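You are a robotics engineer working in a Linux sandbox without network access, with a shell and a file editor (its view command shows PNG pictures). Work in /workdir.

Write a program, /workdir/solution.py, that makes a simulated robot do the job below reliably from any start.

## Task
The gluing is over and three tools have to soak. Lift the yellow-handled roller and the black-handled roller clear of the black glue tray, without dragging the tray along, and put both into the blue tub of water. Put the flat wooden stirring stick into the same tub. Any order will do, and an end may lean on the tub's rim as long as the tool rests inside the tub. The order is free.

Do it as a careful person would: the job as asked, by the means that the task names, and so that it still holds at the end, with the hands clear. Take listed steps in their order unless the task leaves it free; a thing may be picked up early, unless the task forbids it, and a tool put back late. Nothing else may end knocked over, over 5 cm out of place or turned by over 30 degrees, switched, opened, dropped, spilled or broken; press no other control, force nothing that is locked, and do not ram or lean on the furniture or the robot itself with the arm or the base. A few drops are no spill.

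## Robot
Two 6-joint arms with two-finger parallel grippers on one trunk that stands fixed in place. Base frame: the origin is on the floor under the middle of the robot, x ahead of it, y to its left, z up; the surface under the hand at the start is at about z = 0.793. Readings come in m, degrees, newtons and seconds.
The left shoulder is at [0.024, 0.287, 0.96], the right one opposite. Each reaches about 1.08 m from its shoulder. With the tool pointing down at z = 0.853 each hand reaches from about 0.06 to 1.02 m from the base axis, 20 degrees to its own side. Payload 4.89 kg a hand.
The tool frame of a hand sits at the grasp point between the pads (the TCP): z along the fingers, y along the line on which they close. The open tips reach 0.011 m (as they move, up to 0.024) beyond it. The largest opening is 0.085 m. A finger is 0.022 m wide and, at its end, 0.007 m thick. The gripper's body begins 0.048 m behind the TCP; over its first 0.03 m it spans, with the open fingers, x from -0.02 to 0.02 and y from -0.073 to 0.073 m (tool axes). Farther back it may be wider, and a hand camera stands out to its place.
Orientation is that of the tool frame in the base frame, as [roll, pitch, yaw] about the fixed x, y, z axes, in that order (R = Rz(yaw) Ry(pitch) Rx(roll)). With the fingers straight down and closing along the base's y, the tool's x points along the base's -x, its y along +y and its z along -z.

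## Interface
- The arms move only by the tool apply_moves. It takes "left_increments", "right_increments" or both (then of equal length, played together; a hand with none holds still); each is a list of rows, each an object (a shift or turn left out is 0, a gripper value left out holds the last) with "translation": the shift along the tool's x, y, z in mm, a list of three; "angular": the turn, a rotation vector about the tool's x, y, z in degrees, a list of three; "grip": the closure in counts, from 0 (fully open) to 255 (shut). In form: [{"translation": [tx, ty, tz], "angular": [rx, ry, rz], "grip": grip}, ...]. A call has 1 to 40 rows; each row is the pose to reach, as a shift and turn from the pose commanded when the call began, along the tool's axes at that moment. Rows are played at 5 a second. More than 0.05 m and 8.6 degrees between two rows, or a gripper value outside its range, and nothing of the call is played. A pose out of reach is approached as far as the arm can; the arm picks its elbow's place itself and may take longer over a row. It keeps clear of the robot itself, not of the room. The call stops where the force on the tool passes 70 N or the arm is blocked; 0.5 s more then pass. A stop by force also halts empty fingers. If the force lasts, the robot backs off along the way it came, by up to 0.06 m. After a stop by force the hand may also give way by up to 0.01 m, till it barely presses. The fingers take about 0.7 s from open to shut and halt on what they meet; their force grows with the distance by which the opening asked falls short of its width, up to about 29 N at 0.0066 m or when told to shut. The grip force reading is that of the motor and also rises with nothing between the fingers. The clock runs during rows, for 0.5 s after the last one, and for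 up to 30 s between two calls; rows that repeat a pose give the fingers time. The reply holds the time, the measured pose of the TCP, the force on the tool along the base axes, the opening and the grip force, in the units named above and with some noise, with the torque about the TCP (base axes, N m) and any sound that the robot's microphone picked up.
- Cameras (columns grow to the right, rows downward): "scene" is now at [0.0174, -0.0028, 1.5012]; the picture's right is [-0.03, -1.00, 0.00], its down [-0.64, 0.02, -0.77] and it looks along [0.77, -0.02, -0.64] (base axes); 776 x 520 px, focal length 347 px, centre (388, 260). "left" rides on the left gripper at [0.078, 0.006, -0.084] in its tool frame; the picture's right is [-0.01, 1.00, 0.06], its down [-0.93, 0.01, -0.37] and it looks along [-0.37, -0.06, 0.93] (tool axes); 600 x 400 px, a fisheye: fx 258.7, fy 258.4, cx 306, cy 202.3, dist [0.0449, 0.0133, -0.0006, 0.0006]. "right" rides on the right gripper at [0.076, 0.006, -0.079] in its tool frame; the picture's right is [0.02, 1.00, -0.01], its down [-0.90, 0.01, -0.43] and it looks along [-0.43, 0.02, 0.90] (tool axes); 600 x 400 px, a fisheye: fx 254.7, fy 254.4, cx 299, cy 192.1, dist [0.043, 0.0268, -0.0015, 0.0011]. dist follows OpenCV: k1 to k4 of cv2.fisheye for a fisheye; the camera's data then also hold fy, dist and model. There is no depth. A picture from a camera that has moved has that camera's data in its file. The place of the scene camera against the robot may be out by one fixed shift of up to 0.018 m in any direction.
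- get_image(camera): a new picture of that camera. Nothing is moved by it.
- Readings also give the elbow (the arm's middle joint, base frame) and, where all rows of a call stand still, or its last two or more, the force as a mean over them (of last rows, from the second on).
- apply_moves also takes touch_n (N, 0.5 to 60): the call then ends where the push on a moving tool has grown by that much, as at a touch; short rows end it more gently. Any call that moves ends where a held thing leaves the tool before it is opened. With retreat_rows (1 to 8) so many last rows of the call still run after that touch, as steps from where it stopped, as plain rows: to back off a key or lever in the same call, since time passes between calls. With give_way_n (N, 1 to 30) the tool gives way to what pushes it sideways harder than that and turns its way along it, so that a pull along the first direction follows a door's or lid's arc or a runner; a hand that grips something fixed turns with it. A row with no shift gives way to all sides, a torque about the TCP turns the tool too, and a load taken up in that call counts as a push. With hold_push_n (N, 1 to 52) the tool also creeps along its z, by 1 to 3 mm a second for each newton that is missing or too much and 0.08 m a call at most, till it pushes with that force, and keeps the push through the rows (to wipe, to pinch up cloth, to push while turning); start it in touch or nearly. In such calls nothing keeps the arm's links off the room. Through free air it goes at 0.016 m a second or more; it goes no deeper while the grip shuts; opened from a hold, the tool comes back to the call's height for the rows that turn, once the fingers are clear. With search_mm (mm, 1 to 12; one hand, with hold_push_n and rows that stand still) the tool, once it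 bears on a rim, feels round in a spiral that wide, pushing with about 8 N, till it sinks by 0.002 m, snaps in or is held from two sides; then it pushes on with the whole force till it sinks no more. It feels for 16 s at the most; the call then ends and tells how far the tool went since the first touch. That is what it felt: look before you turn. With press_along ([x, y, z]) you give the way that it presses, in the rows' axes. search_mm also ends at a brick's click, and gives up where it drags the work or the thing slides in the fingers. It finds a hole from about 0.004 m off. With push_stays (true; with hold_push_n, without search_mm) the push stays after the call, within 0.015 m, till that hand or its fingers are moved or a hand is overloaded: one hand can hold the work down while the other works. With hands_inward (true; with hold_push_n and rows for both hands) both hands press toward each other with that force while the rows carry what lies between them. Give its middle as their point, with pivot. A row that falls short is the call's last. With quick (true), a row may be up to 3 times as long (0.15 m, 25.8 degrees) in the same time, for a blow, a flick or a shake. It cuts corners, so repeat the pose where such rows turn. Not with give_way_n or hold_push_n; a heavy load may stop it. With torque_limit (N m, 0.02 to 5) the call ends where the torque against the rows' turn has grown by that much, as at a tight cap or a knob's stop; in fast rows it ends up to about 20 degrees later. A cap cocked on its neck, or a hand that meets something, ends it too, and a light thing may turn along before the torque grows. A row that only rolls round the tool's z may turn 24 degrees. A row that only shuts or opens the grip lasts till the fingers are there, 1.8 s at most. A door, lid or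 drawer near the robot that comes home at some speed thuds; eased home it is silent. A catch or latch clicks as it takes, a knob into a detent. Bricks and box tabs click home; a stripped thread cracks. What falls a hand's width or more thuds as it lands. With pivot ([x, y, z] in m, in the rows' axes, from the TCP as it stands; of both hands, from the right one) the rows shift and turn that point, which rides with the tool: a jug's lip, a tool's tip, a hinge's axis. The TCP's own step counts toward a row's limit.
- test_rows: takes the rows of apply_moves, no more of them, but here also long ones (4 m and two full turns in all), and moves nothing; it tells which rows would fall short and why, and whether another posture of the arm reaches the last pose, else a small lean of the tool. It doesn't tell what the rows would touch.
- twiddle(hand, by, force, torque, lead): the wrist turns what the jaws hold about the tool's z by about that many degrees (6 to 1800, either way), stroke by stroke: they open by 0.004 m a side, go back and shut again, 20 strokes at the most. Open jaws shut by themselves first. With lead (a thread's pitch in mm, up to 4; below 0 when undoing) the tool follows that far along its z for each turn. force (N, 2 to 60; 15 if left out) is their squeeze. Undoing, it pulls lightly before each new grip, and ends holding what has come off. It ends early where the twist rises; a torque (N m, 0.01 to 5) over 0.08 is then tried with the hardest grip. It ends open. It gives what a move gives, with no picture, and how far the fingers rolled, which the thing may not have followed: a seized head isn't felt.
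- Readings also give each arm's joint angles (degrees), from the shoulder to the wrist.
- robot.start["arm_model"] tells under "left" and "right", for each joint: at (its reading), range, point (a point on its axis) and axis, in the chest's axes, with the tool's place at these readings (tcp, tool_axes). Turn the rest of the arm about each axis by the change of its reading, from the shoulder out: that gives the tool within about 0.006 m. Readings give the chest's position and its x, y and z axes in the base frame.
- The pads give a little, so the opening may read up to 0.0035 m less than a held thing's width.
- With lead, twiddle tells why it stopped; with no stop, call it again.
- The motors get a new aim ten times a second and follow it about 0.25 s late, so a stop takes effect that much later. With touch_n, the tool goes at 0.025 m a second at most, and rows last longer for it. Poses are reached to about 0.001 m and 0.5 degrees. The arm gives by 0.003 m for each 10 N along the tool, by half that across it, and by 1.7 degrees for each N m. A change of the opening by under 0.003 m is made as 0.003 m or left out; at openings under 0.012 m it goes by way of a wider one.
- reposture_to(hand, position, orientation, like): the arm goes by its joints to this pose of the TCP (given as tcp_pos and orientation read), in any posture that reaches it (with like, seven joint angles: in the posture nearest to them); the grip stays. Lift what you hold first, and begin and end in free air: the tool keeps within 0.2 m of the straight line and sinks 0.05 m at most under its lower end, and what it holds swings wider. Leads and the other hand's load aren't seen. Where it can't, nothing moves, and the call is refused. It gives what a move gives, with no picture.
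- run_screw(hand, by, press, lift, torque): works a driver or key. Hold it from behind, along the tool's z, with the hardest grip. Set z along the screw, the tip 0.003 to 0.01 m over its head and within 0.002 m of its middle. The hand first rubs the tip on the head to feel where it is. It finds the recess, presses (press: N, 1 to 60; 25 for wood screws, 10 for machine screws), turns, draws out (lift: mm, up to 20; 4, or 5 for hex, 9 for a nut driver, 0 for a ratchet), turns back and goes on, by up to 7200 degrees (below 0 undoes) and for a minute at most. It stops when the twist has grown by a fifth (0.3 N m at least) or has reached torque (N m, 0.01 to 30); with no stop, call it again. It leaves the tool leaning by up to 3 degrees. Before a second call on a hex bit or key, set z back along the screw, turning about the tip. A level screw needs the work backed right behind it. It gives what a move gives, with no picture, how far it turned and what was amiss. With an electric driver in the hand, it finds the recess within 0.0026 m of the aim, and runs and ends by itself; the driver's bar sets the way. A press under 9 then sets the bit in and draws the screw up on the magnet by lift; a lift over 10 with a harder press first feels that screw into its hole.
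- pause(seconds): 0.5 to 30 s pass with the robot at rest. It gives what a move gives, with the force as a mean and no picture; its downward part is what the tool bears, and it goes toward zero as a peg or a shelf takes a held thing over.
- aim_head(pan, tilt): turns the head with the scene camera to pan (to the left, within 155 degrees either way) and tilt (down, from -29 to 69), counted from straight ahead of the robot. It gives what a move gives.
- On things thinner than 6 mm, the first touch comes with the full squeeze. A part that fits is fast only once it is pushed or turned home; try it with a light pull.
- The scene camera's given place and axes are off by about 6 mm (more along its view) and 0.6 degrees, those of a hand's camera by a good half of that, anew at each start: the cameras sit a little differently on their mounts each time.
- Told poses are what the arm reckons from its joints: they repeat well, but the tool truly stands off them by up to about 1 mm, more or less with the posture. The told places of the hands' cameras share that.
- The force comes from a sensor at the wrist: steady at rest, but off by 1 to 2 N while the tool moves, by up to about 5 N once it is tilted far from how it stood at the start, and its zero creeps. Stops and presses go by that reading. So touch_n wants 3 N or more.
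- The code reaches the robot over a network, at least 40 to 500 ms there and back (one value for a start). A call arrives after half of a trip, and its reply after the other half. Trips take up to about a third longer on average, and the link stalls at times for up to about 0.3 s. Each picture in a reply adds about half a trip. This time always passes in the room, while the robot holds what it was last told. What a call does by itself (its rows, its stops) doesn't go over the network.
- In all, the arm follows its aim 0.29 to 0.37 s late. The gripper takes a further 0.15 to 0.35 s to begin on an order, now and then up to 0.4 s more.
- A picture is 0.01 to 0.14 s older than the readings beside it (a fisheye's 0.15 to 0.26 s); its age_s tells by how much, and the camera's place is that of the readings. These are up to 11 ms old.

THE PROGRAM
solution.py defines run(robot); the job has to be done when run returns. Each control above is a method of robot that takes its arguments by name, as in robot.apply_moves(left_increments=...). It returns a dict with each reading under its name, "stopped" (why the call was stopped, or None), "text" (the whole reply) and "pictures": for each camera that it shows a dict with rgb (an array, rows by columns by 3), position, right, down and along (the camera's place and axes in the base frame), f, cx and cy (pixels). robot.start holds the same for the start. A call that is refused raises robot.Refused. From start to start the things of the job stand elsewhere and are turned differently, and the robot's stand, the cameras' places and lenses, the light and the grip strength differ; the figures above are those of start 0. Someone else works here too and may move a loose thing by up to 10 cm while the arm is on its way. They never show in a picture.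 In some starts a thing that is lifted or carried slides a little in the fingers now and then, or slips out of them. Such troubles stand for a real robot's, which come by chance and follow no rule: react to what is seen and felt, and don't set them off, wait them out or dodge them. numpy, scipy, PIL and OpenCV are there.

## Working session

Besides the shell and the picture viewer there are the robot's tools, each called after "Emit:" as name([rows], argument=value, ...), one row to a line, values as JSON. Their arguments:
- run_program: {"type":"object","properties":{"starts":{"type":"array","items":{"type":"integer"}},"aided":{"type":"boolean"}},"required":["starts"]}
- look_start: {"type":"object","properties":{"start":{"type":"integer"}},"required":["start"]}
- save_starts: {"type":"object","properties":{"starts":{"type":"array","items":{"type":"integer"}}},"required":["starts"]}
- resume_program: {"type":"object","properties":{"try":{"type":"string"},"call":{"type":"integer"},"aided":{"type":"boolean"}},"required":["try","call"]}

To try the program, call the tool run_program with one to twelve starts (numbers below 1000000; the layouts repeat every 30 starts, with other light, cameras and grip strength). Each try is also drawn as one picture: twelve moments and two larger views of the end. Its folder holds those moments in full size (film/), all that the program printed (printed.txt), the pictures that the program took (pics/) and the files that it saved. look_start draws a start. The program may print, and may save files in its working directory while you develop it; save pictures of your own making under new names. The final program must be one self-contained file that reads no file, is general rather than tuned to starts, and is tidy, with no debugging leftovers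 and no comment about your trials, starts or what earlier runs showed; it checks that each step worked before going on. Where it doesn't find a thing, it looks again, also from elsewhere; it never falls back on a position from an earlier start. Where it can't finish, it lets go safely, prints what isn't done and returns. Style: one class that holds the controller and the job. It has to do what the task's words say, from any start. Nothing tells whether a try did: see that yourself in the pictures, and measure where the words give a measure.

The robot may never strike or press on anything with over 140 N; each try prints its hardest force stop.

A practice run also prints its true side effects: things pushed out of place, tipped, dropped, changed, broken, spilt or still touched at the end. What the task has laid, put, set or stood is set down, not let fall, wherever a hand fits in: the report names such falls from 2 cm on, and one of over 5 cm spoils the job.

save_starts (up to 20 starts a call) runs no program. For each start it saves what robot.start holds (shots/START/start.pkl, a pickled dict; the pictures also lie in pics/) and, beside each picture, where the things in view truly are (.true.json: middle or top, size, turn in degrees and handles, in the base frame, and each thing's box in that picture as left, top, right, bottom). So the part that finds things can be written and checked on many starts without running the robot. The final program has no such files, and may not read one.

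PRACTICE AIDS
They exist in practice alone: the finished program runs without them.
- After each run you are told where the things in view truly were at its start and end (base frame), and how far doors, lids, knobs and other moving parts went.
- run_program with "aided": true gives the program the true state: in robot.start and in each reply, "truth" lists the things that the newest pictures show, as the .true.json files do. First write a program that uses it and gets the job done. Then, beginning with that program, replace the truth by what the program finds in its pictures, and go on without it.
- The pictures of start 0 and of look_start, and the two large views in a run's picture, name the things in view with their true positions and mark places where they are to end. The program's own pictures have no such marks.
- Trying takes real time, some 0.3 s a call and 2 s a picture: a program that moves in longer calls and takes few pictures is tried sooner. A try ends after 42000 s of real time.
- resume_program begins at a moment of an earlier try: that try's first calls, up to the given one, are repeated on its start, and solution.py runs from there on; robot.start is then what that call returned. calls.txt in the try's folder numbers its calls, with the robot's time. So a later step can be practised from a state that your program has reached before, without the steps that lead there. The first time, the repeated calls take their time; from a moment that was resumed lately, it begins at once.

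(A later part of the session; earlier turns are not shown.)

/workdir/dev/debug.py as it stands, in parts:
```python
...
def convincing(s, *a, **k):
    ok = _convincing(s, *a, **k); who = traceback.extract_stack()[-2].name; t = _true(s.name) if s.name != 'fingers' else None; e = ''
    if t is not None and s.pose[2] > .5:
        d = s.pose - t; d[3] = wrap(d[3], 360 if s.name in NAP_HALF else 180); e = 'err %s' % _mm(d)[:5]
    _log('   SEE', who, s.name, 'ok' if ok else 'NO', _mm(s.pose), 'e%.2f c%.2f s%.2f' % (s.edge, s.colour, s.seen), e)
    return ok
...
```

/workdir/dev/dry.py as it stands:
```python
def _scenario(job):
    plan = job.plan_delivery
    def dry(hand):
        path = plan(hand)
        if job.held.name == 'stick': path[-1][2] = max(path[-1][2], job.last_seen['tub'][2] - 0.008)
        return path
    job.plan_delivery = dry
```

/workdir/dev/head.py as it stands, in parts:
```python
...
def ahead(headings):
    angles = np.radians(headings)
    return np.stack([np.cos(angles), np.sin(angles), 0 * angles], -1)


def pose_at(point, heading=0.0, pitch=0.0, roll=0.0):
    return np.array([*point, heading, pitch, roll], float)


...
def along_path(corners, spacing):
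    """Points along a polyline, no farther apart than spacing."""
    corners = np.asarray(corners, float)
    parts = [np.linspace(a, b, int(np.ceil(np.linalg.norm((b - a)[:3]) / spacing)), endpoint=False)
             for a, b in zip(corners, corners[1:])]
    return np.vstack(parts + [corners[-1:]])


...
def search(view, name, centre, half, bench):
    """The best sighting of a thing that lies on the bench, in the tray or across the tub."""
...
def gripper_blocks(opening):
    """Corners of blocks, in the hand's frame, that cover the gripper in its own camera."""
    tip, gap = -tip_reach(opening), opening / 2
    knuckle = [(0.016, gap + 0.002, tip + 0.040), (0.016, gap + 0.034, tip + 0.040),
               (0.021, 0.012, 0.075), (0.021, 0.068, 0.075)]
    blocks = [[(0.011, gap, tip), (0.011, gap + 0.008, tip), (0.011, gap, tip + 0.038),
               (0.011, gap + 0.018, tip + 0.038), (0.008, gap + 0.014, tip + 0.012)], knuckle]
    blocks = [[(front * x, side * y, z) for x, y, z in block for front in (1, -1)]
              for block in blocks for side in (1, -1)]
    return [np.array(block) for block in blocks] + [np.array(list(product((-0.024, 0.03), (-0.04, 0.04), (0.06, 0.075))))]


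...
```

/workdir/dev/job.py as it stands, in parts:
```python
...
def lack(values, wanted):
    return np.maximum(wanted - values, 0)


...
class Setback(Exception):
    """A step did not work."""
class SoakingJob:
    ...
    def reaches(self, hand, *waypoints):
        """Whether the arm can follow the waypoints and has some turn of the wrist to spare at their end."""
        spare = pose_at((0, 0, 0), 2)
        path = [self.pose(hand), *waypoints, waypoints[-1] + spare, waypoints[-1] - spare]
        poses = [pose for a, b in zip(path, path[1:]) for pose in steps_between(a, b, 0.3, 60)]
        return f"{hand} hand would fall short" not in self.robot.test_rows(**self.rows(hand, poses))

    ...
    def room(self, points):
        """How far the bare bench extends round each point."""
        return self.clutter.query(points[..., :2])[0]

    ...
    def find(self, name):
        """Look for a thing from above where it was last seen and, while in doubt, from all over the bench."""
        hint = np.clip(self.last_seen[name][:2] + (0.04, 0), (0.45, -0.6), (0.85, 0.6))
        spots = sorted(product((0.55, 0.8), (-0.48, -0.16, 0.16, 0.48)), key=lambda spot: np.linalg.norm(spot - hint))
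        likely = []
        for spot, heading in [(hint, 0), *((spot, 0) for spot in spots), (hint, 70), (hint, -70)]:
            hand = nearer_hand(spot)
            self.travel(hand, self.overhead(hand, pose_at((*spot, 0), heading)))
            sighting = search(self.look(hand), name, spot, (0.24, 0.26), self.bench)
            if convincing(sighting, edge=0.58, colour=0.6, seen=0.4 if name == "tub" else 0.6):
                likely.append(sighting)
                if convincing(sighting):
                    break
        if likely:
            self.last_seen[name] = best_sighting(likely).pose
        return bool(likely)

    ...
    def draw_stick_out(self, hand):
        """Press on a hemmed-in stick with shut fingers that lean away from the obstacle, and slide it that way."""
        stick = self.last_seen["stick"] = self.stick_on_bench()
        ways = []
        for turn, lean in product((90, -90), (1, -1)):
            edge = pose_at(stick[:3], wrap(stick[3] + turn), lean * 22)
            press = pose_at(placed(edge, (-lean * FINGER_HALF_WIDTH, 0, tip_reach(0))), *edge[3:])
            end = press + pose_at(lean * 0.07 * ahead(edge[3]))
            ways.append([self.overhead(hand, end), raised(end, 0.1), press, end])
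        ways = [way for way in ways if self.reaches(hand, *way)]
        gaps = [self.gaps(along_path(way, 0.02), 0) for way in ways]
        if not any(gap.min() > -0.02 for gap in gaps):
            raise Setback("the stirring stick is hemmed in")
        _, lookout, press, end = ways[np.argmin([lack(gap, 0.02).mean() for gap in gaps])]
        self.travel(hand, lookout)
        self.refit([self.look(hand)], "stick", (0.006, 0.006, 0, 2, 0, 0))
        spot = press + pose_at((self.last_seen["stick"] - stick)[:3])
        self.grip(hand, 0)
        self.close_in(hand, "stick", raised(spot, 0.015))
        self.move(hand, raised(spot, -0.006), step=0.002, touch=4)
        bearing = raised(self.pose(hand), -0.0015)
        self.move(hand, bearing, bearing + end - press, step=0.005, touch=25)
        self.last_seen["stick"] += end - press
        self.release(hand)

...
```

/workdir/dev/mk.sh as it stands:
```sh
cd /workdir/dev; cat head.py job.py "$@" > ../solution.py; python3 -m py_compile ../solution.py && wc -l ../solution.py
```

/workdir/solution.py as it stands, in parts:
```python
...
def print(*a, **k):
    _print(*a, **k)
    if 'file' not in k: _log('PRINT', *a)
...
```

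View /workdir/start0/pics/000_scene.png

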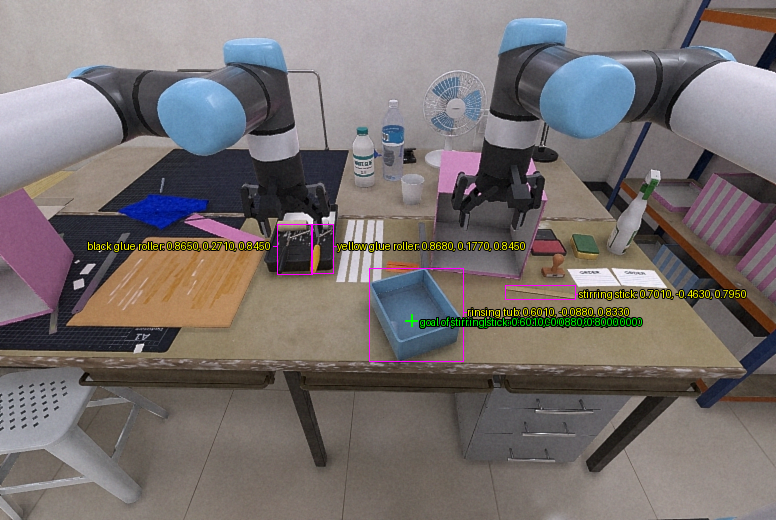

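```bash
cd /workdir/dev; cp job.py job_027.py; cp head.py head_027.py
python3 - <<'E'
s=open('job.py').read()
s=s.replace("""        for turn, lean in product((90, -90), (1, -1)):
""","""        for turn, lean, length in product((90, -90), (1, -1), (0.07, 0.035)):
""")
s=s.replace("pose_at(lean * 0.07 * ahead(edge[3]))","pose_at(lean * length * ahead(edge[3]))")
s=s.replace("""        ways = [way for way in ways if self.reaches(hand, *way)]
        gaps = [self.gaps(along_path(way, 0.02), 0) for way in ways]
        if not any(gap.min() > -0.02 for gap in gaps):
            raise Setback("the stirring stick is hemmed in")
        _, lookout, press, end = ways[np.argmin([lack(gap, 0.02).mean() for gap in gaps])]
""","""        ways = [way for way in ways if self.gaps(along_path(way, 0.02), 0).min() > -0.02 and self.reaches(hand, *way)]
        if not ways:
            raise Setback("the stirring stick is hemmed in")
        cost = [lack(self.gaps(np.array(way), 0), 0.05).mean() + 2 * lack(self.room(way[-1]), 0.025) for way in ways]
        _, lookout, press, end = ways[np.argmin(cost)]
""")
open('job.py','w').write(s)
h=open('head.py').read()
h=h.replace("""    return [np.array(block) for block in blocks] + [np.array(list(product((-0.024, 0.03), (-0.04, 0.04), (0.06, 0.075))))]
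""","""    body = list(product((-0.024, 0.03), (-0.04, 0.04), (0.06, 0.075)))
    return [np.array(block) for block in (*blocks, body)]
""")
open('head.py','w').write(h)
E
sh mk.sh; cd ..; awk 'length>120{print FILENAME": "FNR": "length}' solution.py; python3 -m pyflakes solution.py 2>&1 | head; python3 - <<'E'
import re,ast
s=open('/workdir/solution.py').read()
t=ast.parse(s)
names=[n.name for n in ast.walk(t) if isinstance(n,(ast.FunctionDef,ast.ClassDef))]+[x.id for n in t.body if isinstance(n,ast.Assign) for x in n.targets]
for n in names:
    if len(re.findall(r'\b'+n+r'\b',s))<2: print('unused',n)
E
```

```text
1279 ../solution.py
python3.13: No module named pyflakes
unused __init__
```

```bash
cd /workdir/dev; sh mk.sh debug.py dry.py hem.py
```

```text
1363 ../solution.py
```

Emit:
run_program(starts=[67,74,97,104], aided=true)

```text
start 67: the program ran to its end; ended at 316 s after 134 calls; force stops 0; side effects: stirring stick was let fall 3 cm into its place; picture: runs/028_start67/film.png
truly, at the start (base frame, m): yellow glue roller middle [0.798, 0.246, 0.86], turned -96.0 degrees; rinsing tub middle [0.524, 0.011, 0.847], turned -89.0 degrees; black glue roller middle [0.793, 0.328, 0.86], turned -88.0 degrees; stirring stick middle [0.629, -0.339, 0.809], turned -83.0 degrees; plain gift box middle [0.869, -0.261, 0.943], turned -94.0 degrees; orange squeegee middle [0.767, -0.019, 0.81], turned -101.0 degrees
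truly, at the end (base frame, m): yellow glue roller middle [0.495, -0.029, 0.875], turned -6.0 degrees; rinsing tub middle [0.524, 0.011, 0.847], turned -89.0 degrees; black glue roller middle [0.529, 0.047, 0.878], turned -179.0 degrees; stirring stick middle [0.525, 0.013, 0.841], turned -38.0 degrees; paper scrap middle [0.46, 0.627, 0.81], its own corners [[0.47, 0.638, 0.81], [0.445, 0.633, 0.81], [0.449, 0.616, 0.81], [0.474, 0.622, 0.81]], 100% lying open; spray bottle trigger middle [0.846, -0.72, 1.032], turned to -0.0 degrees (shut 0.0, open 20.0); cardboard glue board middle [0.717, 0.64, 0.811], turned -90.0 degrees; order card middle [0.729, -0.597, 0.807], turned -88.0 degrees; rubber stamp middle [0.74, -0.477, 0.846], turned -91.0 degrees; order card middle [0.727, -0.732, 0.807], turned -95.0 degrees; tool drawer middle [0.606, 0.559, 0.709], slid to 0.0 (shut 0.0, open 0.3)
truly, parts that move: tool drawer slides from 0 (shut) to 300 (open) mm: 0 at the start, 0 to 0 on the way, 0 at the end; spray bottle trigger turns from 0 (shut) to 20 (open) degrees: -0 at the start, -0 to -0 on the way, -0 at the end; ribbon drawer slides from 0 (shut) to 300 (open) mm: 0 at the start, 0 to 0 on the way, 0 at the end; stationery drawer slides from 0 (shut) to 300 (open) mm: 0 at the start, 0 to 0 on the way, 0 at the end; top drawer unit drawer slides from 0 (shut) to 455 (open) mm: 0 at the start, 0 to 0 on the way, 0 at the end; roller nap turns from 0 (shut) to 360 (open) degrees: -1.6 at the start, -1.6 to -1.3 on the way, -1.3 at the end; roller nap turns from 0 (shut) to 360 (open) degrees: -1.6 at the start, -1.6 to -1.6 on the way, -1.6 at the end; roller nap turns from 0 (shut) to 360 (open) degrees: -0.8 at the start, -0.8 to -0.8 on the way, -0.8 at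 the end
Setback: the stirring stick is not where it was seen.
All three tools are in the tub.

start 74: the program ran to its end; ended at 389 s after 165 calls; force stops 0; side effects: stirring stick was let fall 3 cm into its place; picture: runs/028_start74/film.png
truly, at the start (base frame, m): yellow glue roller middle [0.791, 0.25, 0.853], turned -85.0 degrees; rinsing tub middle [0.553, 0.01, 0.84], turned -108.0 degrees; black glue roller middle [0.783, 0.343, 0.853], turned -85.0 degrees; stirring stick middle [0.649, -0.31, 0.802], turned 107.0 degrees
truly, at the end (base frame, m): yellow glue roller middle [0.513, -0.018, 0.868], turned -24.0 degrees; rinsing tub middle [0.553, 0.01, 0.84], turned -108.0 degrees; black glue roller middle [0.57, 0.042, 0.871], turned 162.0 degrees; stirring stick middle [0.547, 0.004, 0.833], turned 116.0 degrees; paper scrap middle [0.41, 0.614, 0.803], its own corners [[0.42, 0.626, 0.803], [0.395, 0.618, 0.803], [0.401, 0.602, 0.803], [0.425, 0.61, 0.803]], 100% lying open; cardboard glue board middle [0.665, 0.654, 0.804], turned -84.0 degrees; tool drawer middle [0.563, 0.562, 0.702], slid to 0.0 (shut 0.0, open 0.3)
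truly, parts that move: tool drawer slides from 0 (shut) to 300 (open) mm: 0 at the start, 0 to 0 on the way, 0 at the end; stationery drawer slides from 0 (shut) to 300 (open) mm: 0 at the start, 0 to 0 on the way, 0 at the end; ribbon drawer slides from 0 (shut) to 300 (open) mm: 0 at the start, 0 to 0 on the way, 0 at the end; top drawer unit drawer slides from 0 (shut) to 455 (open) mm: 0 at the start, 0 to 0 on the way, 0 at the end; spray bottle trigger turns from 0 (shut) to 20 (open) degrees: -0 at the start, -0 to -0 on the way, -0 at the end; roller nap turns from 0 (shut) to 360 (open) degrees: -1.5 at the start, -21.6 to -1.5 on the way, -1.5 at the end; roller nap turns from 0 (shut) to 360 (open) degrees: -1.6 at the start, -1.6 to -1.6 on the way, -1.6 at the end; roller nap turns from 0 (shut) to 360 (open) degrees: -1.5 at the start, -1.5 to -1.5 on the way, -1.5 at the end
Setback: HEMMED [65.6 16.2  0.   0.   0.   0. ].
All three tools are in the tub.

start 97: the program ran to its end; ended at 409 s after 164 calls; force stops 0; side effects: none; picture: runs/028_start97/film.png
truly, at the start (base frame, m): yellow glue roller middle [0.798, 0.246, 0.86], turned -96.0 degrees; rinsing tub middle [0.524, 0.011, 0.847], turned -89.0 degrees; black glue roller middle [0.793, 0.328, 0.86], turned -88.0 degrees; stirring stick middle [0.629, -0.339, 0.809], turned -83.0 degrees; plain gift box middle [0.869, -0.261, 0.943], turned -94.0 degrees; orange squeegee middle [0.767, -0.019, 0.81], turned -101.0 degrees; glue tray middle [0.892, 0.3, 0.83], turned -88.0 degrees; stationery drawer middle [0.6, -0.003, 0.709], slid to 0.0 (shut 0.0, open 0.3); rubber stamp middle [0.74, -0.477, 0.846], turned -91.0 degrees
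truly, at the end (base frame, m): yellow glue roller middle [0.494, -0.035, 0.874], turned -13.0 degrees; rinsing tub middle [0.524, 0.011, 0.847], turned -89.0 degrees; black glue roller middle [0.529, 0.051, 0.879], turned -179.0 degrees; stirring stick middle [0.705, -0.304, 0.809], turned -94.0 degrees; paper scrap middle [0.46, 0.627, 0.81], its own corners [[0.47, 0.638, 0.81], [0.445, 0.633, 0.81], [0.449, 0.616, 0.81], [0.474, 0.622, 0.81]], 100% lying open; spray bottle trigger middle [0.846, -0.72, 1.032], turned to -0.0 degrees (shut 0.0, open 20.0); cardboard glue board middle [0.717, 0.64, 0.811], turned -90.0 degrees; order card middle [0.729, -0.597, 0.807], turned -88.0 degrees; rubber stamp middle [0.74, -0.477, 0.846], turned -91.0 degrees; order card middle [0.727, -0.732, 0.807], turned -95.0 degrees; tool drawer middle [0.606, 0.559, 0.709], slid to 0.0 (shut 0.0, open 0.3)
truly, parts that move: stationery drawer slides from 0 (shut) to 300 (open) mm: 0 at the start, 0 to 0 on the way, 0 at the end; tool drawer slides from 0 (shut) to 300 (open) mm: 0 at the start, 0 to 0 on the way, 0 at the end; ribbon drawer slides from 0 (shut) to 300 (open) mm: 0 at the start, 0 to 0 on the way, 0 at the end; spray bottle trigger turns from 0 (shut) to 20 (open) degrees: -0 at the start, -0 to -0 on the way, -0 at the end; top drawer unit drawer slides from 0 (shut) to 455 (open) mm: 0 at the start, 0 to 0 on the way, 0 at the end; roller nap turns from 0 (shut) to 360 (open) degrees: -1.6 at the start, -1.7 to -1.6 on the way, -1.7 at the end; roller nap turns from 0 (shut) to 360 (open) degrees: -1.6 at the start, -1.6 to -1.6 on the way, -1.6 at the end; roller nap turns from 0 (shut) to 360 (open) degrees: -3.9 at the start, -3.9 to -3.9 on the way, -3.9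 at the end
Setback: HEMMED [68.5 -4.3 -0.   0.   0.   0. ].
Could not find the stirring stick.
Could not find the stirring stick.
Not done, not seen in the tub: the stirring stick.

start 104: the program ran to its end; ended at 382 s after 152 calls; force stops 0; side effects: stirring stick was let fall 2 cm into its place; picture: runs/028_start104/film.png
truly, at the start (base frame, m): yellow glue roller middle [0.791, 0.25, 0.853], turned -85.0 degrees; rinsing tub middle [0.553, 0.01, 0.84], turned -108.0 degrees; black glue roller middle [0.783, 0.343, 0.853], turned -85.0 degrees; stirring stick middle [0.649, -0.31, 0.802], turned 107.0 degrees
truly, at the end (base frame, m): yellow glue roller middle [0.517, -0.021, 0.867], turned -28.0 degrees; rinsing tub middle [0.553, 0.01, 0.84], turned -108.0 degrees; black glue roller middle [0.572, 0.042, 0.872], turned 162.0 degrees; stirring stick middle [0.554, 0.016, 0.834], turned 119.0 degrees; paper scrap middle [0.41, 0.614, 0.803], its own corners [[0.42, 0.626, 0.803], [0.395, 0.618, 0.803], [0.401, 0.602, 0.803], [0.425, 0.61, 0.803]], 100% lying open; cardboard glue board middle [0.665, 0.654, 0.804], turned -84.0 degrees; tool drawer middle [0.563, 0.562, 0.702], slid to 0.0 (shut 0.0, open 0.3)
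truly, parts that move: tool drawer slides from 0 (shut) to 300 (open) mm: 0 at the start, 0 to 0 on the way, 0 at the end; stationery drawer slides from 0 (shut) to 300 (open) mm: 0 at the start, 0 to 0 on the way, 0 at the end; ribbon drawer slides from 0 (shut) to 300 (open) mm: 0 at the start, 0 to 0 on the way, 0 at the end; top drawer unit drawer slides from 0 (shut) to 455 (open) mm: 0 at the start, 0 to 0 on the way, 0 at the end; spray bottle trigger turns from 0 (shut) to 20 (open) degrees: -0 at the start, -0 to -0 on the way, -0 at the end; roller nap turns from 0 (shut) to 360 (open) degrees: -1.5 at the start, -35.5 to -1.5 on the way, -1.5 at the end; roller nap turns from 0 (shut) to 360 (open) degrees: -1.6 at the start, -1.6 to -1.6 on the way, -1.6 at the end; roller nap turns from 0 (shut) to 360 (open) degrees: -1.5 at the start, -1.5 to -1.5 on the way, -1.5 at the end
Setback: HEMMED [63.  15.4  0.   0.   0.   0. ].
All three tools are in the tub.
```

```bash
cd /workdir; sed -E 's/ +/ /g' runs/028_start97/log.txt | grep -v "SEE contents" | cut -c1-130 | sed -n '/HEMMED/,$p' | grep -E "SEE find stick|picture" | head -26; for s in 74 104; do echo == $s; sed -E 's/ +/ /g' runs/028_start$s/log.txt | grep -v picture | grep -v "SEE contents" | cut -c1-130 | sed -n '/HEMMED/,$p' | sed -n '7,20p'; done
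```

```text
47 picture right wall 126
49 picture right wall 137
 SEE find stick NO [ 656.3 -240.4 897.2 88.7 -2.7 0. ] e0.30 c0.43 s1.00 err [-48.7 63.6 88.2 2.7 -2.7]
51 picture right wall 141
 SEE find stick NO [ 700.3 -376.8 805.9 88.2 2.1 0. ] e0.43 c0.42 s1.00 err [ -4.7 -72.8 -3.1 2.2 2.1]
53 picture right wall 146
 SEE find stick NO [ 703.8 -306.9 808.5 87.4 -0.6 0. ] e0.84 c0.47 s1.00 err [-1.2 -2.9 -0.5 1.4 -0.6]
55 picture right wall 151
 SEE find stick NO [ 701.7 -308.9 809.3 86.7 3.5 0. ] e0.93 c0.43 s1.00 err [-3.3 -4.9 0.3 0.7 3.5]
57 picture right wall 155
 SEE find stick NO [ 697.3 -316.5 814.1 -91.4 2.3 0. ] e0.81 c0.44 s1.00 err [ -7.7 -12.5 5.1 2.6 2.3]
60 picture left wall 163
 SEE find stick NO [691.1 -48.7 891.8 83. -0.3 0. ] e0.19 c0.48 s1.00 err [-13.9 255.3 82.8 -3. -0.3]
62 picture left wall 168
 SEE find stick NO [620.4 409.1 815. 0.7 1.8 0. ] e0.69 c0.37 s1.00 err [-84.6 713.1 6. -85.3 1.8]
64 picture left wall 173
 SEE find stick NO [629.6 379.1 896. -1.1 -4.9 0. ] e0.13 c0.24 s0.58 err [-75.4 683.1 87. -87.1 -4.9]
66 picture left wall 178
 SEE find stick NO [526.2 242.7 899. 23. -2.3 0. ] e0.42 c0.35 s1.00 err [-178.8 546.7 90. -63. -2.3]
69 picture right wall 185
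 SEE find stick NO [ 799.9 -418. 823.4 -18.8 -12.4 0. ] e0.49 c0.43 s1.00 err [ 94.9 -114. 14.4 75.2 -12.4]
71 picture right wall 191
 SEE find stick NO [ 700.7 -303.9 806.3 86.4 -1.3 0. ] e0.86 c0.40 s1.00 err [-4.3 0.1 -2.7 0.4 -1.3]
74 picture left wall 199
77 picture left wall 205
79 picture left wall 208
== 74
 SEE find stick ok [ 737.4 -288.9 799. -75.8 1.9 0. ] e0.92 c0.98 s1.00 err [-0.6 -0.9 -3. 0.2 1.9]
 SEE find stick ok [ 737.4 -288.9 799. -75.8 1.9 0. ] e0.92 c0.98 s1.00 err [-0.6 -0.9 -3. 0.2 1.9]
54 t120 r 12 [ 669.9 -306.5 929.2 14.3 -21.7 0.1] F [-1.9, 1.0, 0.2] w85.3 
 SEE refit stick ok [ 735.7 -288.7 801.5 -76.4 0. 0. ] e0.94 c1.00 s1.00 err [-2.3 -0.7 -0.5 -0.4 0. ]
56 t123 r 2 [ 669.8 -306.4 929.2 14.3 -21.7 0.1] F [-1.8, 0.8, 0.4] w0.0 
57 t128 r 5 [ 737.4 -288.7 843.5 13.9 -22.1 -0. ] F [-2.1, 0.6, 0.0] w0.0 
58 t131 r 13 [ 737.1 -288.8 829.6 13.9 -22.1 -0. ] F [-1.7, 1.1, 1.1] w0.0 TOUCH 
59 t135 r 18 [ 669.5 -305.7 828.2 14.2 -22.2 -0.2] F [-1.2, 0.9, 0.0] w0.0 
60 t138 r 7 [ 669.3 -305.7 868.4 14.2 -22.2 -0.2] F [-2.1, 1.2, -0.4] w0.0 
61 t140 r 8 [ 669.7 -306. 1129.5 14.2 0.1 -0.2] F [-0.6, 0.2, -0.3] w0.0 
62 t142 r 2 [ 669.7 -305.5 1129.5 14.2 0.1 -0.2] F [-0.2, 0.4, -0.2] w85.3 
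64 t147 r 21 [ 600.2 -321.7 985.2 -76.2 0.4 -0.2] F [-0.4, 0.2, 0.2] w85.3 
66 t149 r 4 [ 667.4 -306.1 945.3 -76.2 -0.2 0.2] F [-0.9, 0.0, -0.1] w85.3 
 SEE refit stick ok [ 712.5 -293. 800.4 -76.1 1.1 0. ] e0.95 c1.00 s1.00 err [-0.5 1. -1.6 -0.1 1.1]
== 104
 SEE find stick ok [ 706.8 -299.7 798.8 -76.1 0.8 0. ] e0.96 c1.00 s1.00 err [-0.2 -4.7 -3.2 -0.1 0.8]
 SEE find stick ok [ 706.8 -299.7 798.8 -76.1 0.8 0. ] e0.96 c1.00 s1.00 err [-0.2 -4.7 -3.2 -0.1 0.8]
51 t127 r 19 [ 639.2 -315.3 983. -76. 1. -0.1] F [0.5, -0.3, 0.7] w85.1 
53 t129 r 4 [ 706.7 -300. 942.3 -76. 0.8 0.3] F [0.2, -0.2, 0.2] w85.1 
 SEE refit stick ok [ 705.7 -295.3 797.6 -76.4 -0.8 0. ] e0.97 c1.00 s1.00 err [-1.3 -0.3 -4.4 -0.4 -0.8]
55 t132 r 2 [ 706.6 -300. 942.5 -76. 0.8 0.3] F [0.1, -0.3, 0.2] w29.6 
56 t137 r 5 [ 706. -295.1 851.5 -76.4 0. 0. ] F [0.4, -0.4, 0.8] w29.6 
 SEE refit stick ok [ 706.2 -293.3 802.1 -76.3 0. 0. ] e0.95 c1.00 s1.00 err [-0.8 1.7 0.1 -0.3 0. ]
58 t139 r 3 [ 706. -293.1 838.5 -76.4 0. 0. ] F [0.4, 0.2, 0.5] w29.6 
59 pause {'left_mean force': -0.05, 'right_mean force': 0.53}
60 t144 r 14 [ 705.8 -293.3 823.7 -76.4 0. 0. ] F [0.4, -0.3, 1.8] w29.6 TOUCH 
61 t146 r 2 [ 706. -293.3 824.4 -76.4 0. 0. ] F [0.0, -0.3, 2.7] w18.1 
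62 t148 r 7 [ 675.9 -293.4 830.7 -76.4 0. 0. ] F [0.8, -0.3, 0.5] w18.1 true-in-hand [ 2.6 -22.7 0. ]
63 t156 r 33 [ 673.9 -283.5 836. -76.4 -25. 0. ] F [2.0, -1.2, 2.8] w18.1 true-in-hand [ 2.5 -17.7 -13. ]
```

```bash
cd /workdir; cat > dev/t60.py <<'E'
import re,glob,numpy as np
T=[];F=[]
for f in sorted(glob.glob('runs/02[0-9]_start*/log.txt')+glob.glob('runs/01[6-9]_start*/log.txt')):
    prev=None
    for l in open(f):
        m=re.search(r'SEE find stick \w+ \[(.*?)\] e(\S+) c(\S+) s(\S+) err \[(.*?)\]',l)
        if m and m.group(1)!=prev:
            prev=m.group(1)
            e,c,s=map(float,m.groups()[1:4]); err=np.array(m.group(5).split(),float)
            (T if np.linalg.norm(err[:2])<25 and abs(err[3])<8 else F).append((e,c,s,f.split('/')[1],m.group(1),err.tolist()))
print(len(T),len(F))
print('false with e+c>1.05'); [print(x) for x in sorted(F,key=lambda x:-x[0]-x[1]) if x[0]+x[1]>1.05]
print('true weak'); [print(x[:4]) for x in sorted(T,key=lambda x:x[0]+x[1])[:14]]
E
python3 dev/t60.py | cut -c1-170
```

```text
109 73
false with e+c>1.05
(0.85, 0.95, 1.0, '017_start45', '695.2 284.7 864.2 -87.8  -0.9   0. ', [96.2, 708.7, 70.2, 84.2, -0.9])
(0.85, 0.94, 1.0, '017_start45', ' 477.7 -102.4  776.    93.7   -4.7    0. ', [-121.3, 321.6, -18.0, 85.7, -4.7])
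(0.85, 0.94, 1.0, '017_start45', ' 477.8 -102.2  776.   -86.3    4.9    0. ', [-121.2, 321.8, -18.0, 85.7, 4.9])
(0.78, 1.0, 1.0, '017_start35', '495.8 179.  779.1  -9.6   0.5   0. ', [47.8, 466.0, -14.9, 54.4, 0.5])
(0.85, 0.93, 1.0, '017_start45', ' 477.3 -102.4  776.7  -86.6    5.2    0. ', [-121.7, 321.6, -17.3, 85.4, 5.2])
(0.83, 0.94, 1.0, '017_start45', ' 477.4 -101.6  777.3  -87.2    6.2    0. ', [-121.6, 322.4, -16.7, 84.8, 6.2])
(0.84, 0.93, 1.0, '017_start45', ' 477.9 -102.7  774.9   93.7   -4.7    0. ', [-121.1, 321.3, -19.1, 85.7, -4.7])
(0.83, 0.93, 1.0, '017_start45', ' 477.6 -101.2  777.7  -86.8    5.9    0. ', [-121.4, 322.8, -16.3, 85.2, 5.9])
(0.84, 0.91, 1.0, '017_start35', '697.7 318.9 791.9 -86.6   3.6   0. ', [249.7, 605.9, -2.1, -22.6, 3.6])
(0.82, 0.9, 1.0, '017_start35', '693.1 298.8 868.5 -88.9  -0.2   0. ', [245.1, 585.8, 74.5, -24.9, -0.2])
(0.73, 0.99, 1.0, '017_start43', '573.9 580.2 869.3   4.3  -0.8   0. ', [43.9, 730.2, 76.3, 57.3, -0.8])
(0.88, 0.83, 0.92, '017_start35', '626.9 411.2 791.7  -2.6  -0.1   0. ', [178.9, 698.2, -2.3, 61.4, -0.1])
(0.71, 1.0, 1.0, '017_start43', ' 522.8 -104.   860.1  -56.6    9.6    0. ', [-7.2, 46.0, 67.1, -3.6, 9.6])
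(0.81, 0.89, 1.0, '017_start35', '676.9 318.7 871.  -91.7  -0.8   0. ', [228.9, 605.7, 77.0, -27.7, -0.8])
(0.79, 0.91, 1.0, '017_start35', '689.6 295.9 867.5 -91.3   0.4   0. ', [241.6, 582.9, 73.5, -27.3, 0.4])
(0.83, 0.87, 1.0, '017_start35', '697.6 319.6 792.2 -86.7   3.4   0. ', [249.6, 606.6, -1.8, -22.7, 3.4])
(0.87, 0.82, 0.92, '017_start35', '626.9 410.6 792.2  -2.7   0.1   0. ', [178.9, 697.6, -1.8, 61.3, 0.1])
(0.7, 0.99, 1.0, '017_start43', '568.1 570.2 870.    4.4   0.2   0. ', [38.1, 720.2, 77.0, 57.4, 0.2])
(0.8, 0.88, 1.0, '017_start45', '742.5 284.8 865.7 -87.9  -1.8   0. ', [143.5, 708.8, 71.7, 84.1, -1.8])
(0.65, 1.0, 1.0, '017_start35', '575.4  67.7 791.7  83.1  -2.8   0. ', [127.4, 354.7, -2.3, -32.9, -2.8])
(0.82, 0.83, 1.0, '017_start35', '692.9 300.1 873.1 -84.4   1.6   0. ', [244.9, 587.1, 79.1, -20.4, 1.6])
(0.74, 0.9, 1.0, '017_start45', '464.4 -99.3 873.6 -89.5  -2.5   0. ', [-134.6, 324.7, 79.6, 82.5, -2.5])
(0.74, 0.9, 1.0, '017_start45', '462.1 -95.8 887.  -89.2  -0.1   0. ', [-136.9, 328.2, 93.0, 82.8, -0.1])
(0.76, 0.88, 1.0, '017_start45', '463.8 -97.8 876.  -89.9  -6.    0. ', [-135.2, 326.2, 82.0, 82.1, -6.0])
(0.64, 0.99, 1.0, '017_start45', '567.7 189.9 806.9  -8.2   2.2   0. ', [-31.3, 613.9, 12.9, -16.2, 2.2])
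(0.65, 0.98, 1.0, '017_start45', '657.5  61.5 793.2  81.5  -3.2   0. ', [58.5, 485.5, -0.8, 73.5, -3.2])
(0.77, 0.86, 1.0, '017_start45', '730.  309.  865.5 -86.9  -1.8   0. ', [131.0, 733.0, 71.5, 85.1, -1.8])
(0.62, 1.0, 1.0, '017_start35', '579.4  71.8 795.4  81.    0.3   0. ', [131.4, 358.8, 1.4, -35.0, 0.3])
(0.64, 0.98, 1.0, '017_start43', '710.5 519.6 792.5   6.9  -0.5   0. ', [180.5, 669.6, -0.5, 59.9, -0.5])
(0.7, 0.89, 1.0, '017_start45', ' 477.5 -307.6  876.1  -83.3   -0.2    0. ', [-121.5, 116.4, 82.1, 88.7, -0.2])
(0.75, 0.82, 1.0, '017_start45', '554.7  12.2 789.9  -6.2   2.6   0. ', [-44.3, 436.2, -4.1, -14.2, 2.6])
(0.63, 0.91, 1.0, '017_start35', '694.9 318.1 780.7 -82.7   6.8   0. ', [246.9, 605.1, -13.3, -18.7, 6.8])
(0.79, 0.75, 1.0, '017_start45', '463.7 -97.8 877.9 -89.9  -7.4   0. ', [-135.3, 326.2, 83.9, 82.1, -7.4])
(0.7, 0.73, 1.0, '017_start43', '950.8 132.6 876.5 -84.6  -3.5   0. ', [420.8, 282.6, 83.5, -31.6, -3.5])
(0.83, 0.33, 0.65, '027_start71', '1036.2  -54.   870.1  -86.     4.     0. ', [798.2, -115.0, 824.1, 77.0, -20.0])
(0.85, 0.29, 1.0, '027_start71', ' 998.7 -522.7  912.4  -91.2   -3.1    0. ', [760.7, -583.7, 866.4, 71.8, -27.1])
(0.55, 0.58, 1.0, '027_start71', '537.4 117.1 810.7 -31.6   2.8   0. ', [299.4, 55.1, 764.7, -47.6, -20.2])
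(0.79, 0.3, 1.0, '027_start71', '1015.  -518.4  896.8  -89.3   -1.2    0. ', [777.0, -580.4, 850.8, 73.7, -24.2])
(0.79, 0.3, 1.0, '028_start97', '653.6 263.4 900.7  86.1   7.8   0. ', [-51.4, 567.4, 91.7, 0.1, 7.8])
(0.7, 0.37, 1.0, '027_start71', '659.  391.3 809.3   1.5   2.8   0. ', [421.0, 329.3, 763.3, -15.5, -21.2])
(0.46, 0.6, 1.0, '027_start71', '599.   64.1 811.5 -33.7   3.    0. ', [361.0, 2.1, 765.5, -49.7, -21.0])
(0.69, 0.37, 1.0, '028_start97', '620.4 409.1 815.    0.7   1.8   0. ', [-84.6, 713.1, 6.0, -85.3, 1.8])
true weak
(0.81, 0.44, 1.0, '028_start97')
(0.86, 0.4, 1.0, '028_start97')
(0.86, 0.42, 1.0, '028_start97')
(0.84, 0.47, 1.0, '028_start97')
(0.93, 0.43, 1.0, '028_start97')
(0.95, 0.44, 1.0, '027_start67')
(0.86, 0.54, 1.0, '028_start97')
(0.72, 0.83, 1.0, '027_start64')
(0.73, 0.86, 1.0, '026_start18')
(0.63, 0.98, 1.0, '021_start18')
(0.93, 0.69, 1.0, '027_start67')
(0.67, 0.98, 1.0, '021_start18')
(0.82, 0.84, 1.0, '021_start35')
(0.71, 0.99, 1.0, '026_start18')
```

```bash
cd /workdir/dev; python3 - <<'E'
s=open('job.py').read()
old="""        likely = []
        for spot, heading in"""
new="""        likely, seen = [], 0.4 if name == "tub" else 0.6
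        for spot, heading in"""
assert old in s; s=s.replace(old,new)
old="""            if convincing(sighting, edge=0.58, colour=0.6, seen=0.4 if name == "tub" else 0.6):
"""
new="""            if any(convincing(sighting, edge, colour, seen) for edge, colour in ((0.58, 0.6), (0.8, 0.38))):
"""
assert old in s; s=s.replace(old,new)
open('job.py','w').write(s)
E
sh mk.sh debug.py dry.py hem.py
```

```text
1363 ../solution.py
```

Emit:
run_program(starts=[97,127,157], aided=true)

```text
start 97: the program ran to its end; ended at 430 s after 168 calls; force stops 0; side effects: stirring stick was let fall 3 cm into its place; picture: runs/029_start97/film.png
truly, at the start (base frame, m): yellow glue roller middle [0.798, 0.246, 0.86], turned -96.0 degrees; rinsing tub middle [0.524, 0.011, 0.847], turned -89.0 degrees; black glue roller middle [0.793, 0.328, 0.86], turned -88.0 degrees; stirring stick middle [0.629, -0.339, 0.809], turned -83.0 degrees; plain gift box middle [0.869, -0.261, 0.943], turned -94.0 degrees; orange squeegee middle [0.767, -0.019, 0.81], turned -101.0 degrees; glue tray middle [0.892, 0.3, 0.83], turned -88.0 degrees; stationery drawer middle [0.6, -0.003, 0.709], slid to 0.0 (shut 0.0, open 0.3); rubber stamp middle [0.74, -0.477, 0.846], turned -91.0 degrees
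truly, at the end (base frame, m): yellow glue roller middle [0.492, -0.037, 0.873], turned -25.0 degrees; rinsing tub middle [0.524, 0.011, 0.847], turned -89.0 degrees; black glue roller middle [0.529, 0.052, 0.879], turned -179.0 degrees; stirring stick middle [0.517, 0.015, 0.841], turned -134.0 degrees; paper scrap middle [0.46, 0.627, 0.81], its own corners [[0.47, 0.638, 0.81], [0.445, 0.633, 0.81], [0.449, 0.616, 0.81], [0.474, 0.622, 0.81]], 100% lying open; spray bottle trigger middle [0.846, -0.72, 1.032], turned to -0.0 degrees (shut 0.0, open 20.0); cardboard glue board middle [0.717, 0.64, 0.811], turned -90.0 degrees; order card middle [0.729, -0.597, 0.807], turned -88.0 degrees; rubber stamp middle [0.74, -0.477, 0.846], turned -91.0 degrees; order card middle [0.727, -0.732, 0.807], turned -95.0 degrees; tool drawer middle [0.606, 0.559, 0.709], slid to 0.0 (shut 0.0, open 0.3)
truly, parts that move: stationery drawer slides from 0 (shut) to 300 (open) mm: 0 at the start, 0 to 0 on the way, 0 at the end; tool drawer slides from 0 (shut) to 300 (open) mm: 0 at the start, 0 to 0 on the way, 0 at the end; ribbon drawer slides from 0 (shut) to 300 (open) mm: 0 at the start, 0 to 0 on the way, 0 at the end; spray bottle trigger turns from 0 (shut) to 20 (open) degrees: -0 at the start, -0 to -0 on the way, -0 at the end; top drawer unit drawer slides from 0 (shut) to 455 (open) mm: 0 at the start, 0 to 0 on the way, 0 at the end; roller nap turns from 0 (shut) to 360 (open) degrees: -1.6 at the start, -1.6 to -1.6 on the way, -1.6 at the end; roller nap turns from 0 (shut) to 360 (open) degrees: -1.6 at the start, -1.7 to -1.6 on the way, -1.7 at the end; roller nap turns from 0 (shut) to 360 (open) degrees: -1.2 at the start, -1.2 to -1.2 on the way, -1.2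 at the end
Setback: HEMMED [60.5 -3.8 -0.   0.   0.   0. ].
All three tools are in the tub.

start 127: the program ran to its end; ended at 407 s after 151 calls; force stops 0; side effects: none; picture: runs/029_start127/film.png
truly, at the start (base frame, m): yellow glue roller middle [0.798, 0.246, 0.86], turned -96.0 degrees; rinsing tub middle [0.524, 0.011, 0.847], turned -89.0 degrees; black glue roller middle [0.793, 0.328, 0.86], turned -88.0 degrees; stirring stick middle [0.629, -0.339, 0.809], turned -83.0 degrees; plain gift box middle [0.869, -0.261, 0.943], turned -94.0 degrees; glue tray middle [0.892, 0.3, 0.83], turned -88.0 degrees; rubber stamp middle [0.74, -0.477, 0.846], turned -91.0 degrees
truly, at the end (base frame, m): yellow glue roller middle [0.499, -0.033, 0.875], turned -7.0 degrees; rinsing tub middle [0.524, 0.011, 0.847], turned -89.0 degrees; black glue roller middle [0.531, 0.051, 0.879], turned -180.0 degrees; stirring stick middle [0.518, 0.009, 0.841], turned -125.0 degrees; paper scrap middle [0.46, 0.627, 0.81], its own corners [[0.47, 0.638, 0.81], [0.445, 0.633, 0.81], [0.449, 0.616, 0.81], [0.474, 0.622, 0.81]], 100% lying open; spray bottle trigger middle [0.846, -0.72, 1.032], turned to -0.0 degrees (shut 0.0, open 20.0); cardboard glue board middle [0.717, 0.64, 0.811], turned -90.0 degrees; order card middle [0.729, -0.597, 0.807], turned -88.0 degrees; rubber stamp middle [0.74, -0.477, 0.846], turned -91.0 degrees; order card middle [0.727, -0.732, 0.807], turned -95.0 degrees; tool drawer middle [0.606, 0.559, 0.709], slid to 0.0 (shut 0.0, open 0.3)
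truly, parts that move: tool drawer slides from 0 (shut) to 300 (open) mm: 0 at the start, 0 to 0 on the way, 0 at the end; spray bottle trigger turns from 0 (shut) to 20 (open) degrees: -0 at the start, -0 to -0 on the way, -0 at the end; ribbon drawer slides from 0 (shut) to 300 (open) mm: 0 at the start, 0 to 0 on the way, 0 at the end; stationery drawer slides from 0 (shut) to 300 (open) mm: 0 at the start, 0 to 0 on the way, 0 at the end; top drawer unit drawer slides from 0 (shut) to 455 (open) mm: 0 at the start, 0 to 0 on the way, 0 at the end; roller nap turns from 0 (shut) to 360 (open) degrees: -1.6 at the start, -1.6 to -1.4 on the way, -1.4 at the end; roller nap turns from 0 (shut) to 360 (open) degrees: -1.6 at the start, -1.6 to -1.6 on the way, -1.6 at the end; roller nap turns from 0 (shut) to 360 (open) degrees: -1 at the start, -1 to -1 on the way, -1 at the end
Setback: HEMMED [68.5 -3.8 -0.   0.   0.   0. ].
All three tools are in the tub.

start 157: the program ran to its end; ended at 352 s after 152 calls; force stops 0; side effects: stirring stick was let fall 3 cm into its place; picture: runs/029_start157/film.png
truly, at the start (base frame, m): yellow glue roller middle [0.798, 0.246, 0.86], turned -96.0 degrees; rinsing tub middle [0.524, 0.011, 0.847], turned -89.0 degrees; black glue roller middle [0.793, 0.328, 0.86], turned -88.0 degrees; stirring stick middle [0.629, -0.339, 0.809], turned -83.0 degrees; orange squeegee middle [0.767, -0.019, 0.81], turned -101.0 degrees; plain gift box middle [0.869, -0.261, 0.943], turned -94.0 degrees; glue tray middle [0.892, 0.3, 0.83], turned -88.0 degrees; stationery drawer middle [0.6, -0.003, 0.709], slid to 0.0 (shut 0.0, open 0.3)
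truly, at the end (base frame, m): yellow glue roller middle [0.496, -0.03, 0.874], turned -7.0 degrees; rinsing tub middle [0.524, 0.011, 0.847], turned -89.0 degrees; black glue roller middle [0.53, 0.048, 0.878], turned -179.0 degrees; stirring stick middle [0.52, 0.001, 0.84], turned -44.0 degrees; paper scrap middle [0.46, 0.627, 0.81], its own corners [[0.47, 0.638, 0.81], [0.445, 0.633, 0.81], [0.449, 0.616, 0.81], [0.474, 0.622, 0.81]], 100% lying open; spray bottle trigger middle [0.846, -0.72, 1.032], turned to -0.0 degrees (shut 0.0, open 20.0); cardboard glue board middle [0.717, 0.64, 0.811], turned -90.0 degrees; order card middle [0.729, -0.597, 0.807], turned -88.0 degrees; rubber stamp middle [0.74, -0.477, 0.846], turned -91.0 degrees; order card middle [0.727, -0.732, 0.807], turned -95.0 degrees
truly, parts that move: stationery drawer slides from 0 (shut) to 300 (open) mm: 0 at the start, 0 to 0 on the way, 0 at the end; tool drawer slides from 0 (shut) to 300 (open) mm: 0 at the start, 0 to 0 on the way, 0 at the end; spray bottle trigger turns from 0 (shut) to 20 (open) degrees: -0 at the start, -0 to -0 on the way, -0 at the end; ribbon drawer slides from 0 (shut) to 300 (open) mm: 0 at the start, 0 to 0 on the way, 0 at the end; top drawer unit drawer slides from 0 (shut) to 455 (open) mm: 0 at the start, 0 to 0 on the way, 0 at the end; roller nap turns from 0 (shut) to 360 (open) degrees: -1.6 at the start, -1.6 to -1.6 on the way, -1.6 at the end; roller nap turns from 0 (shut) to 360 (open) degrees: -1.6 at the start, -1.6 to -1.6 on the way, -1.6 at the end; roller nap turns from 0 (shut) to 360 (open) degrees: -1.1 at the start, -1.1 to -1.1 on the way, -1.1 at the end
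Setback: the stirring stick is not where it was seen.
All three tools are in the tub.
```

```bash
cd /workdir/dev; sh mk.sh; cd ..; cp solution.py dev/final_030.py; awk 'length>120{print FILENAME": "FNR": "length}' solution.py; grep -nE "open\(|pickle|truth|_log|_scenario|imwrite|\.save" solution.py; tail -5 solution.py
```

```text
1279 ../solution.py
        print(f"Not done, not seen in the tub: {', '.join(missing)}." if missing else "All three tools are in the tub.")


def run(robot):
    SoakingJob(robot).run()
```

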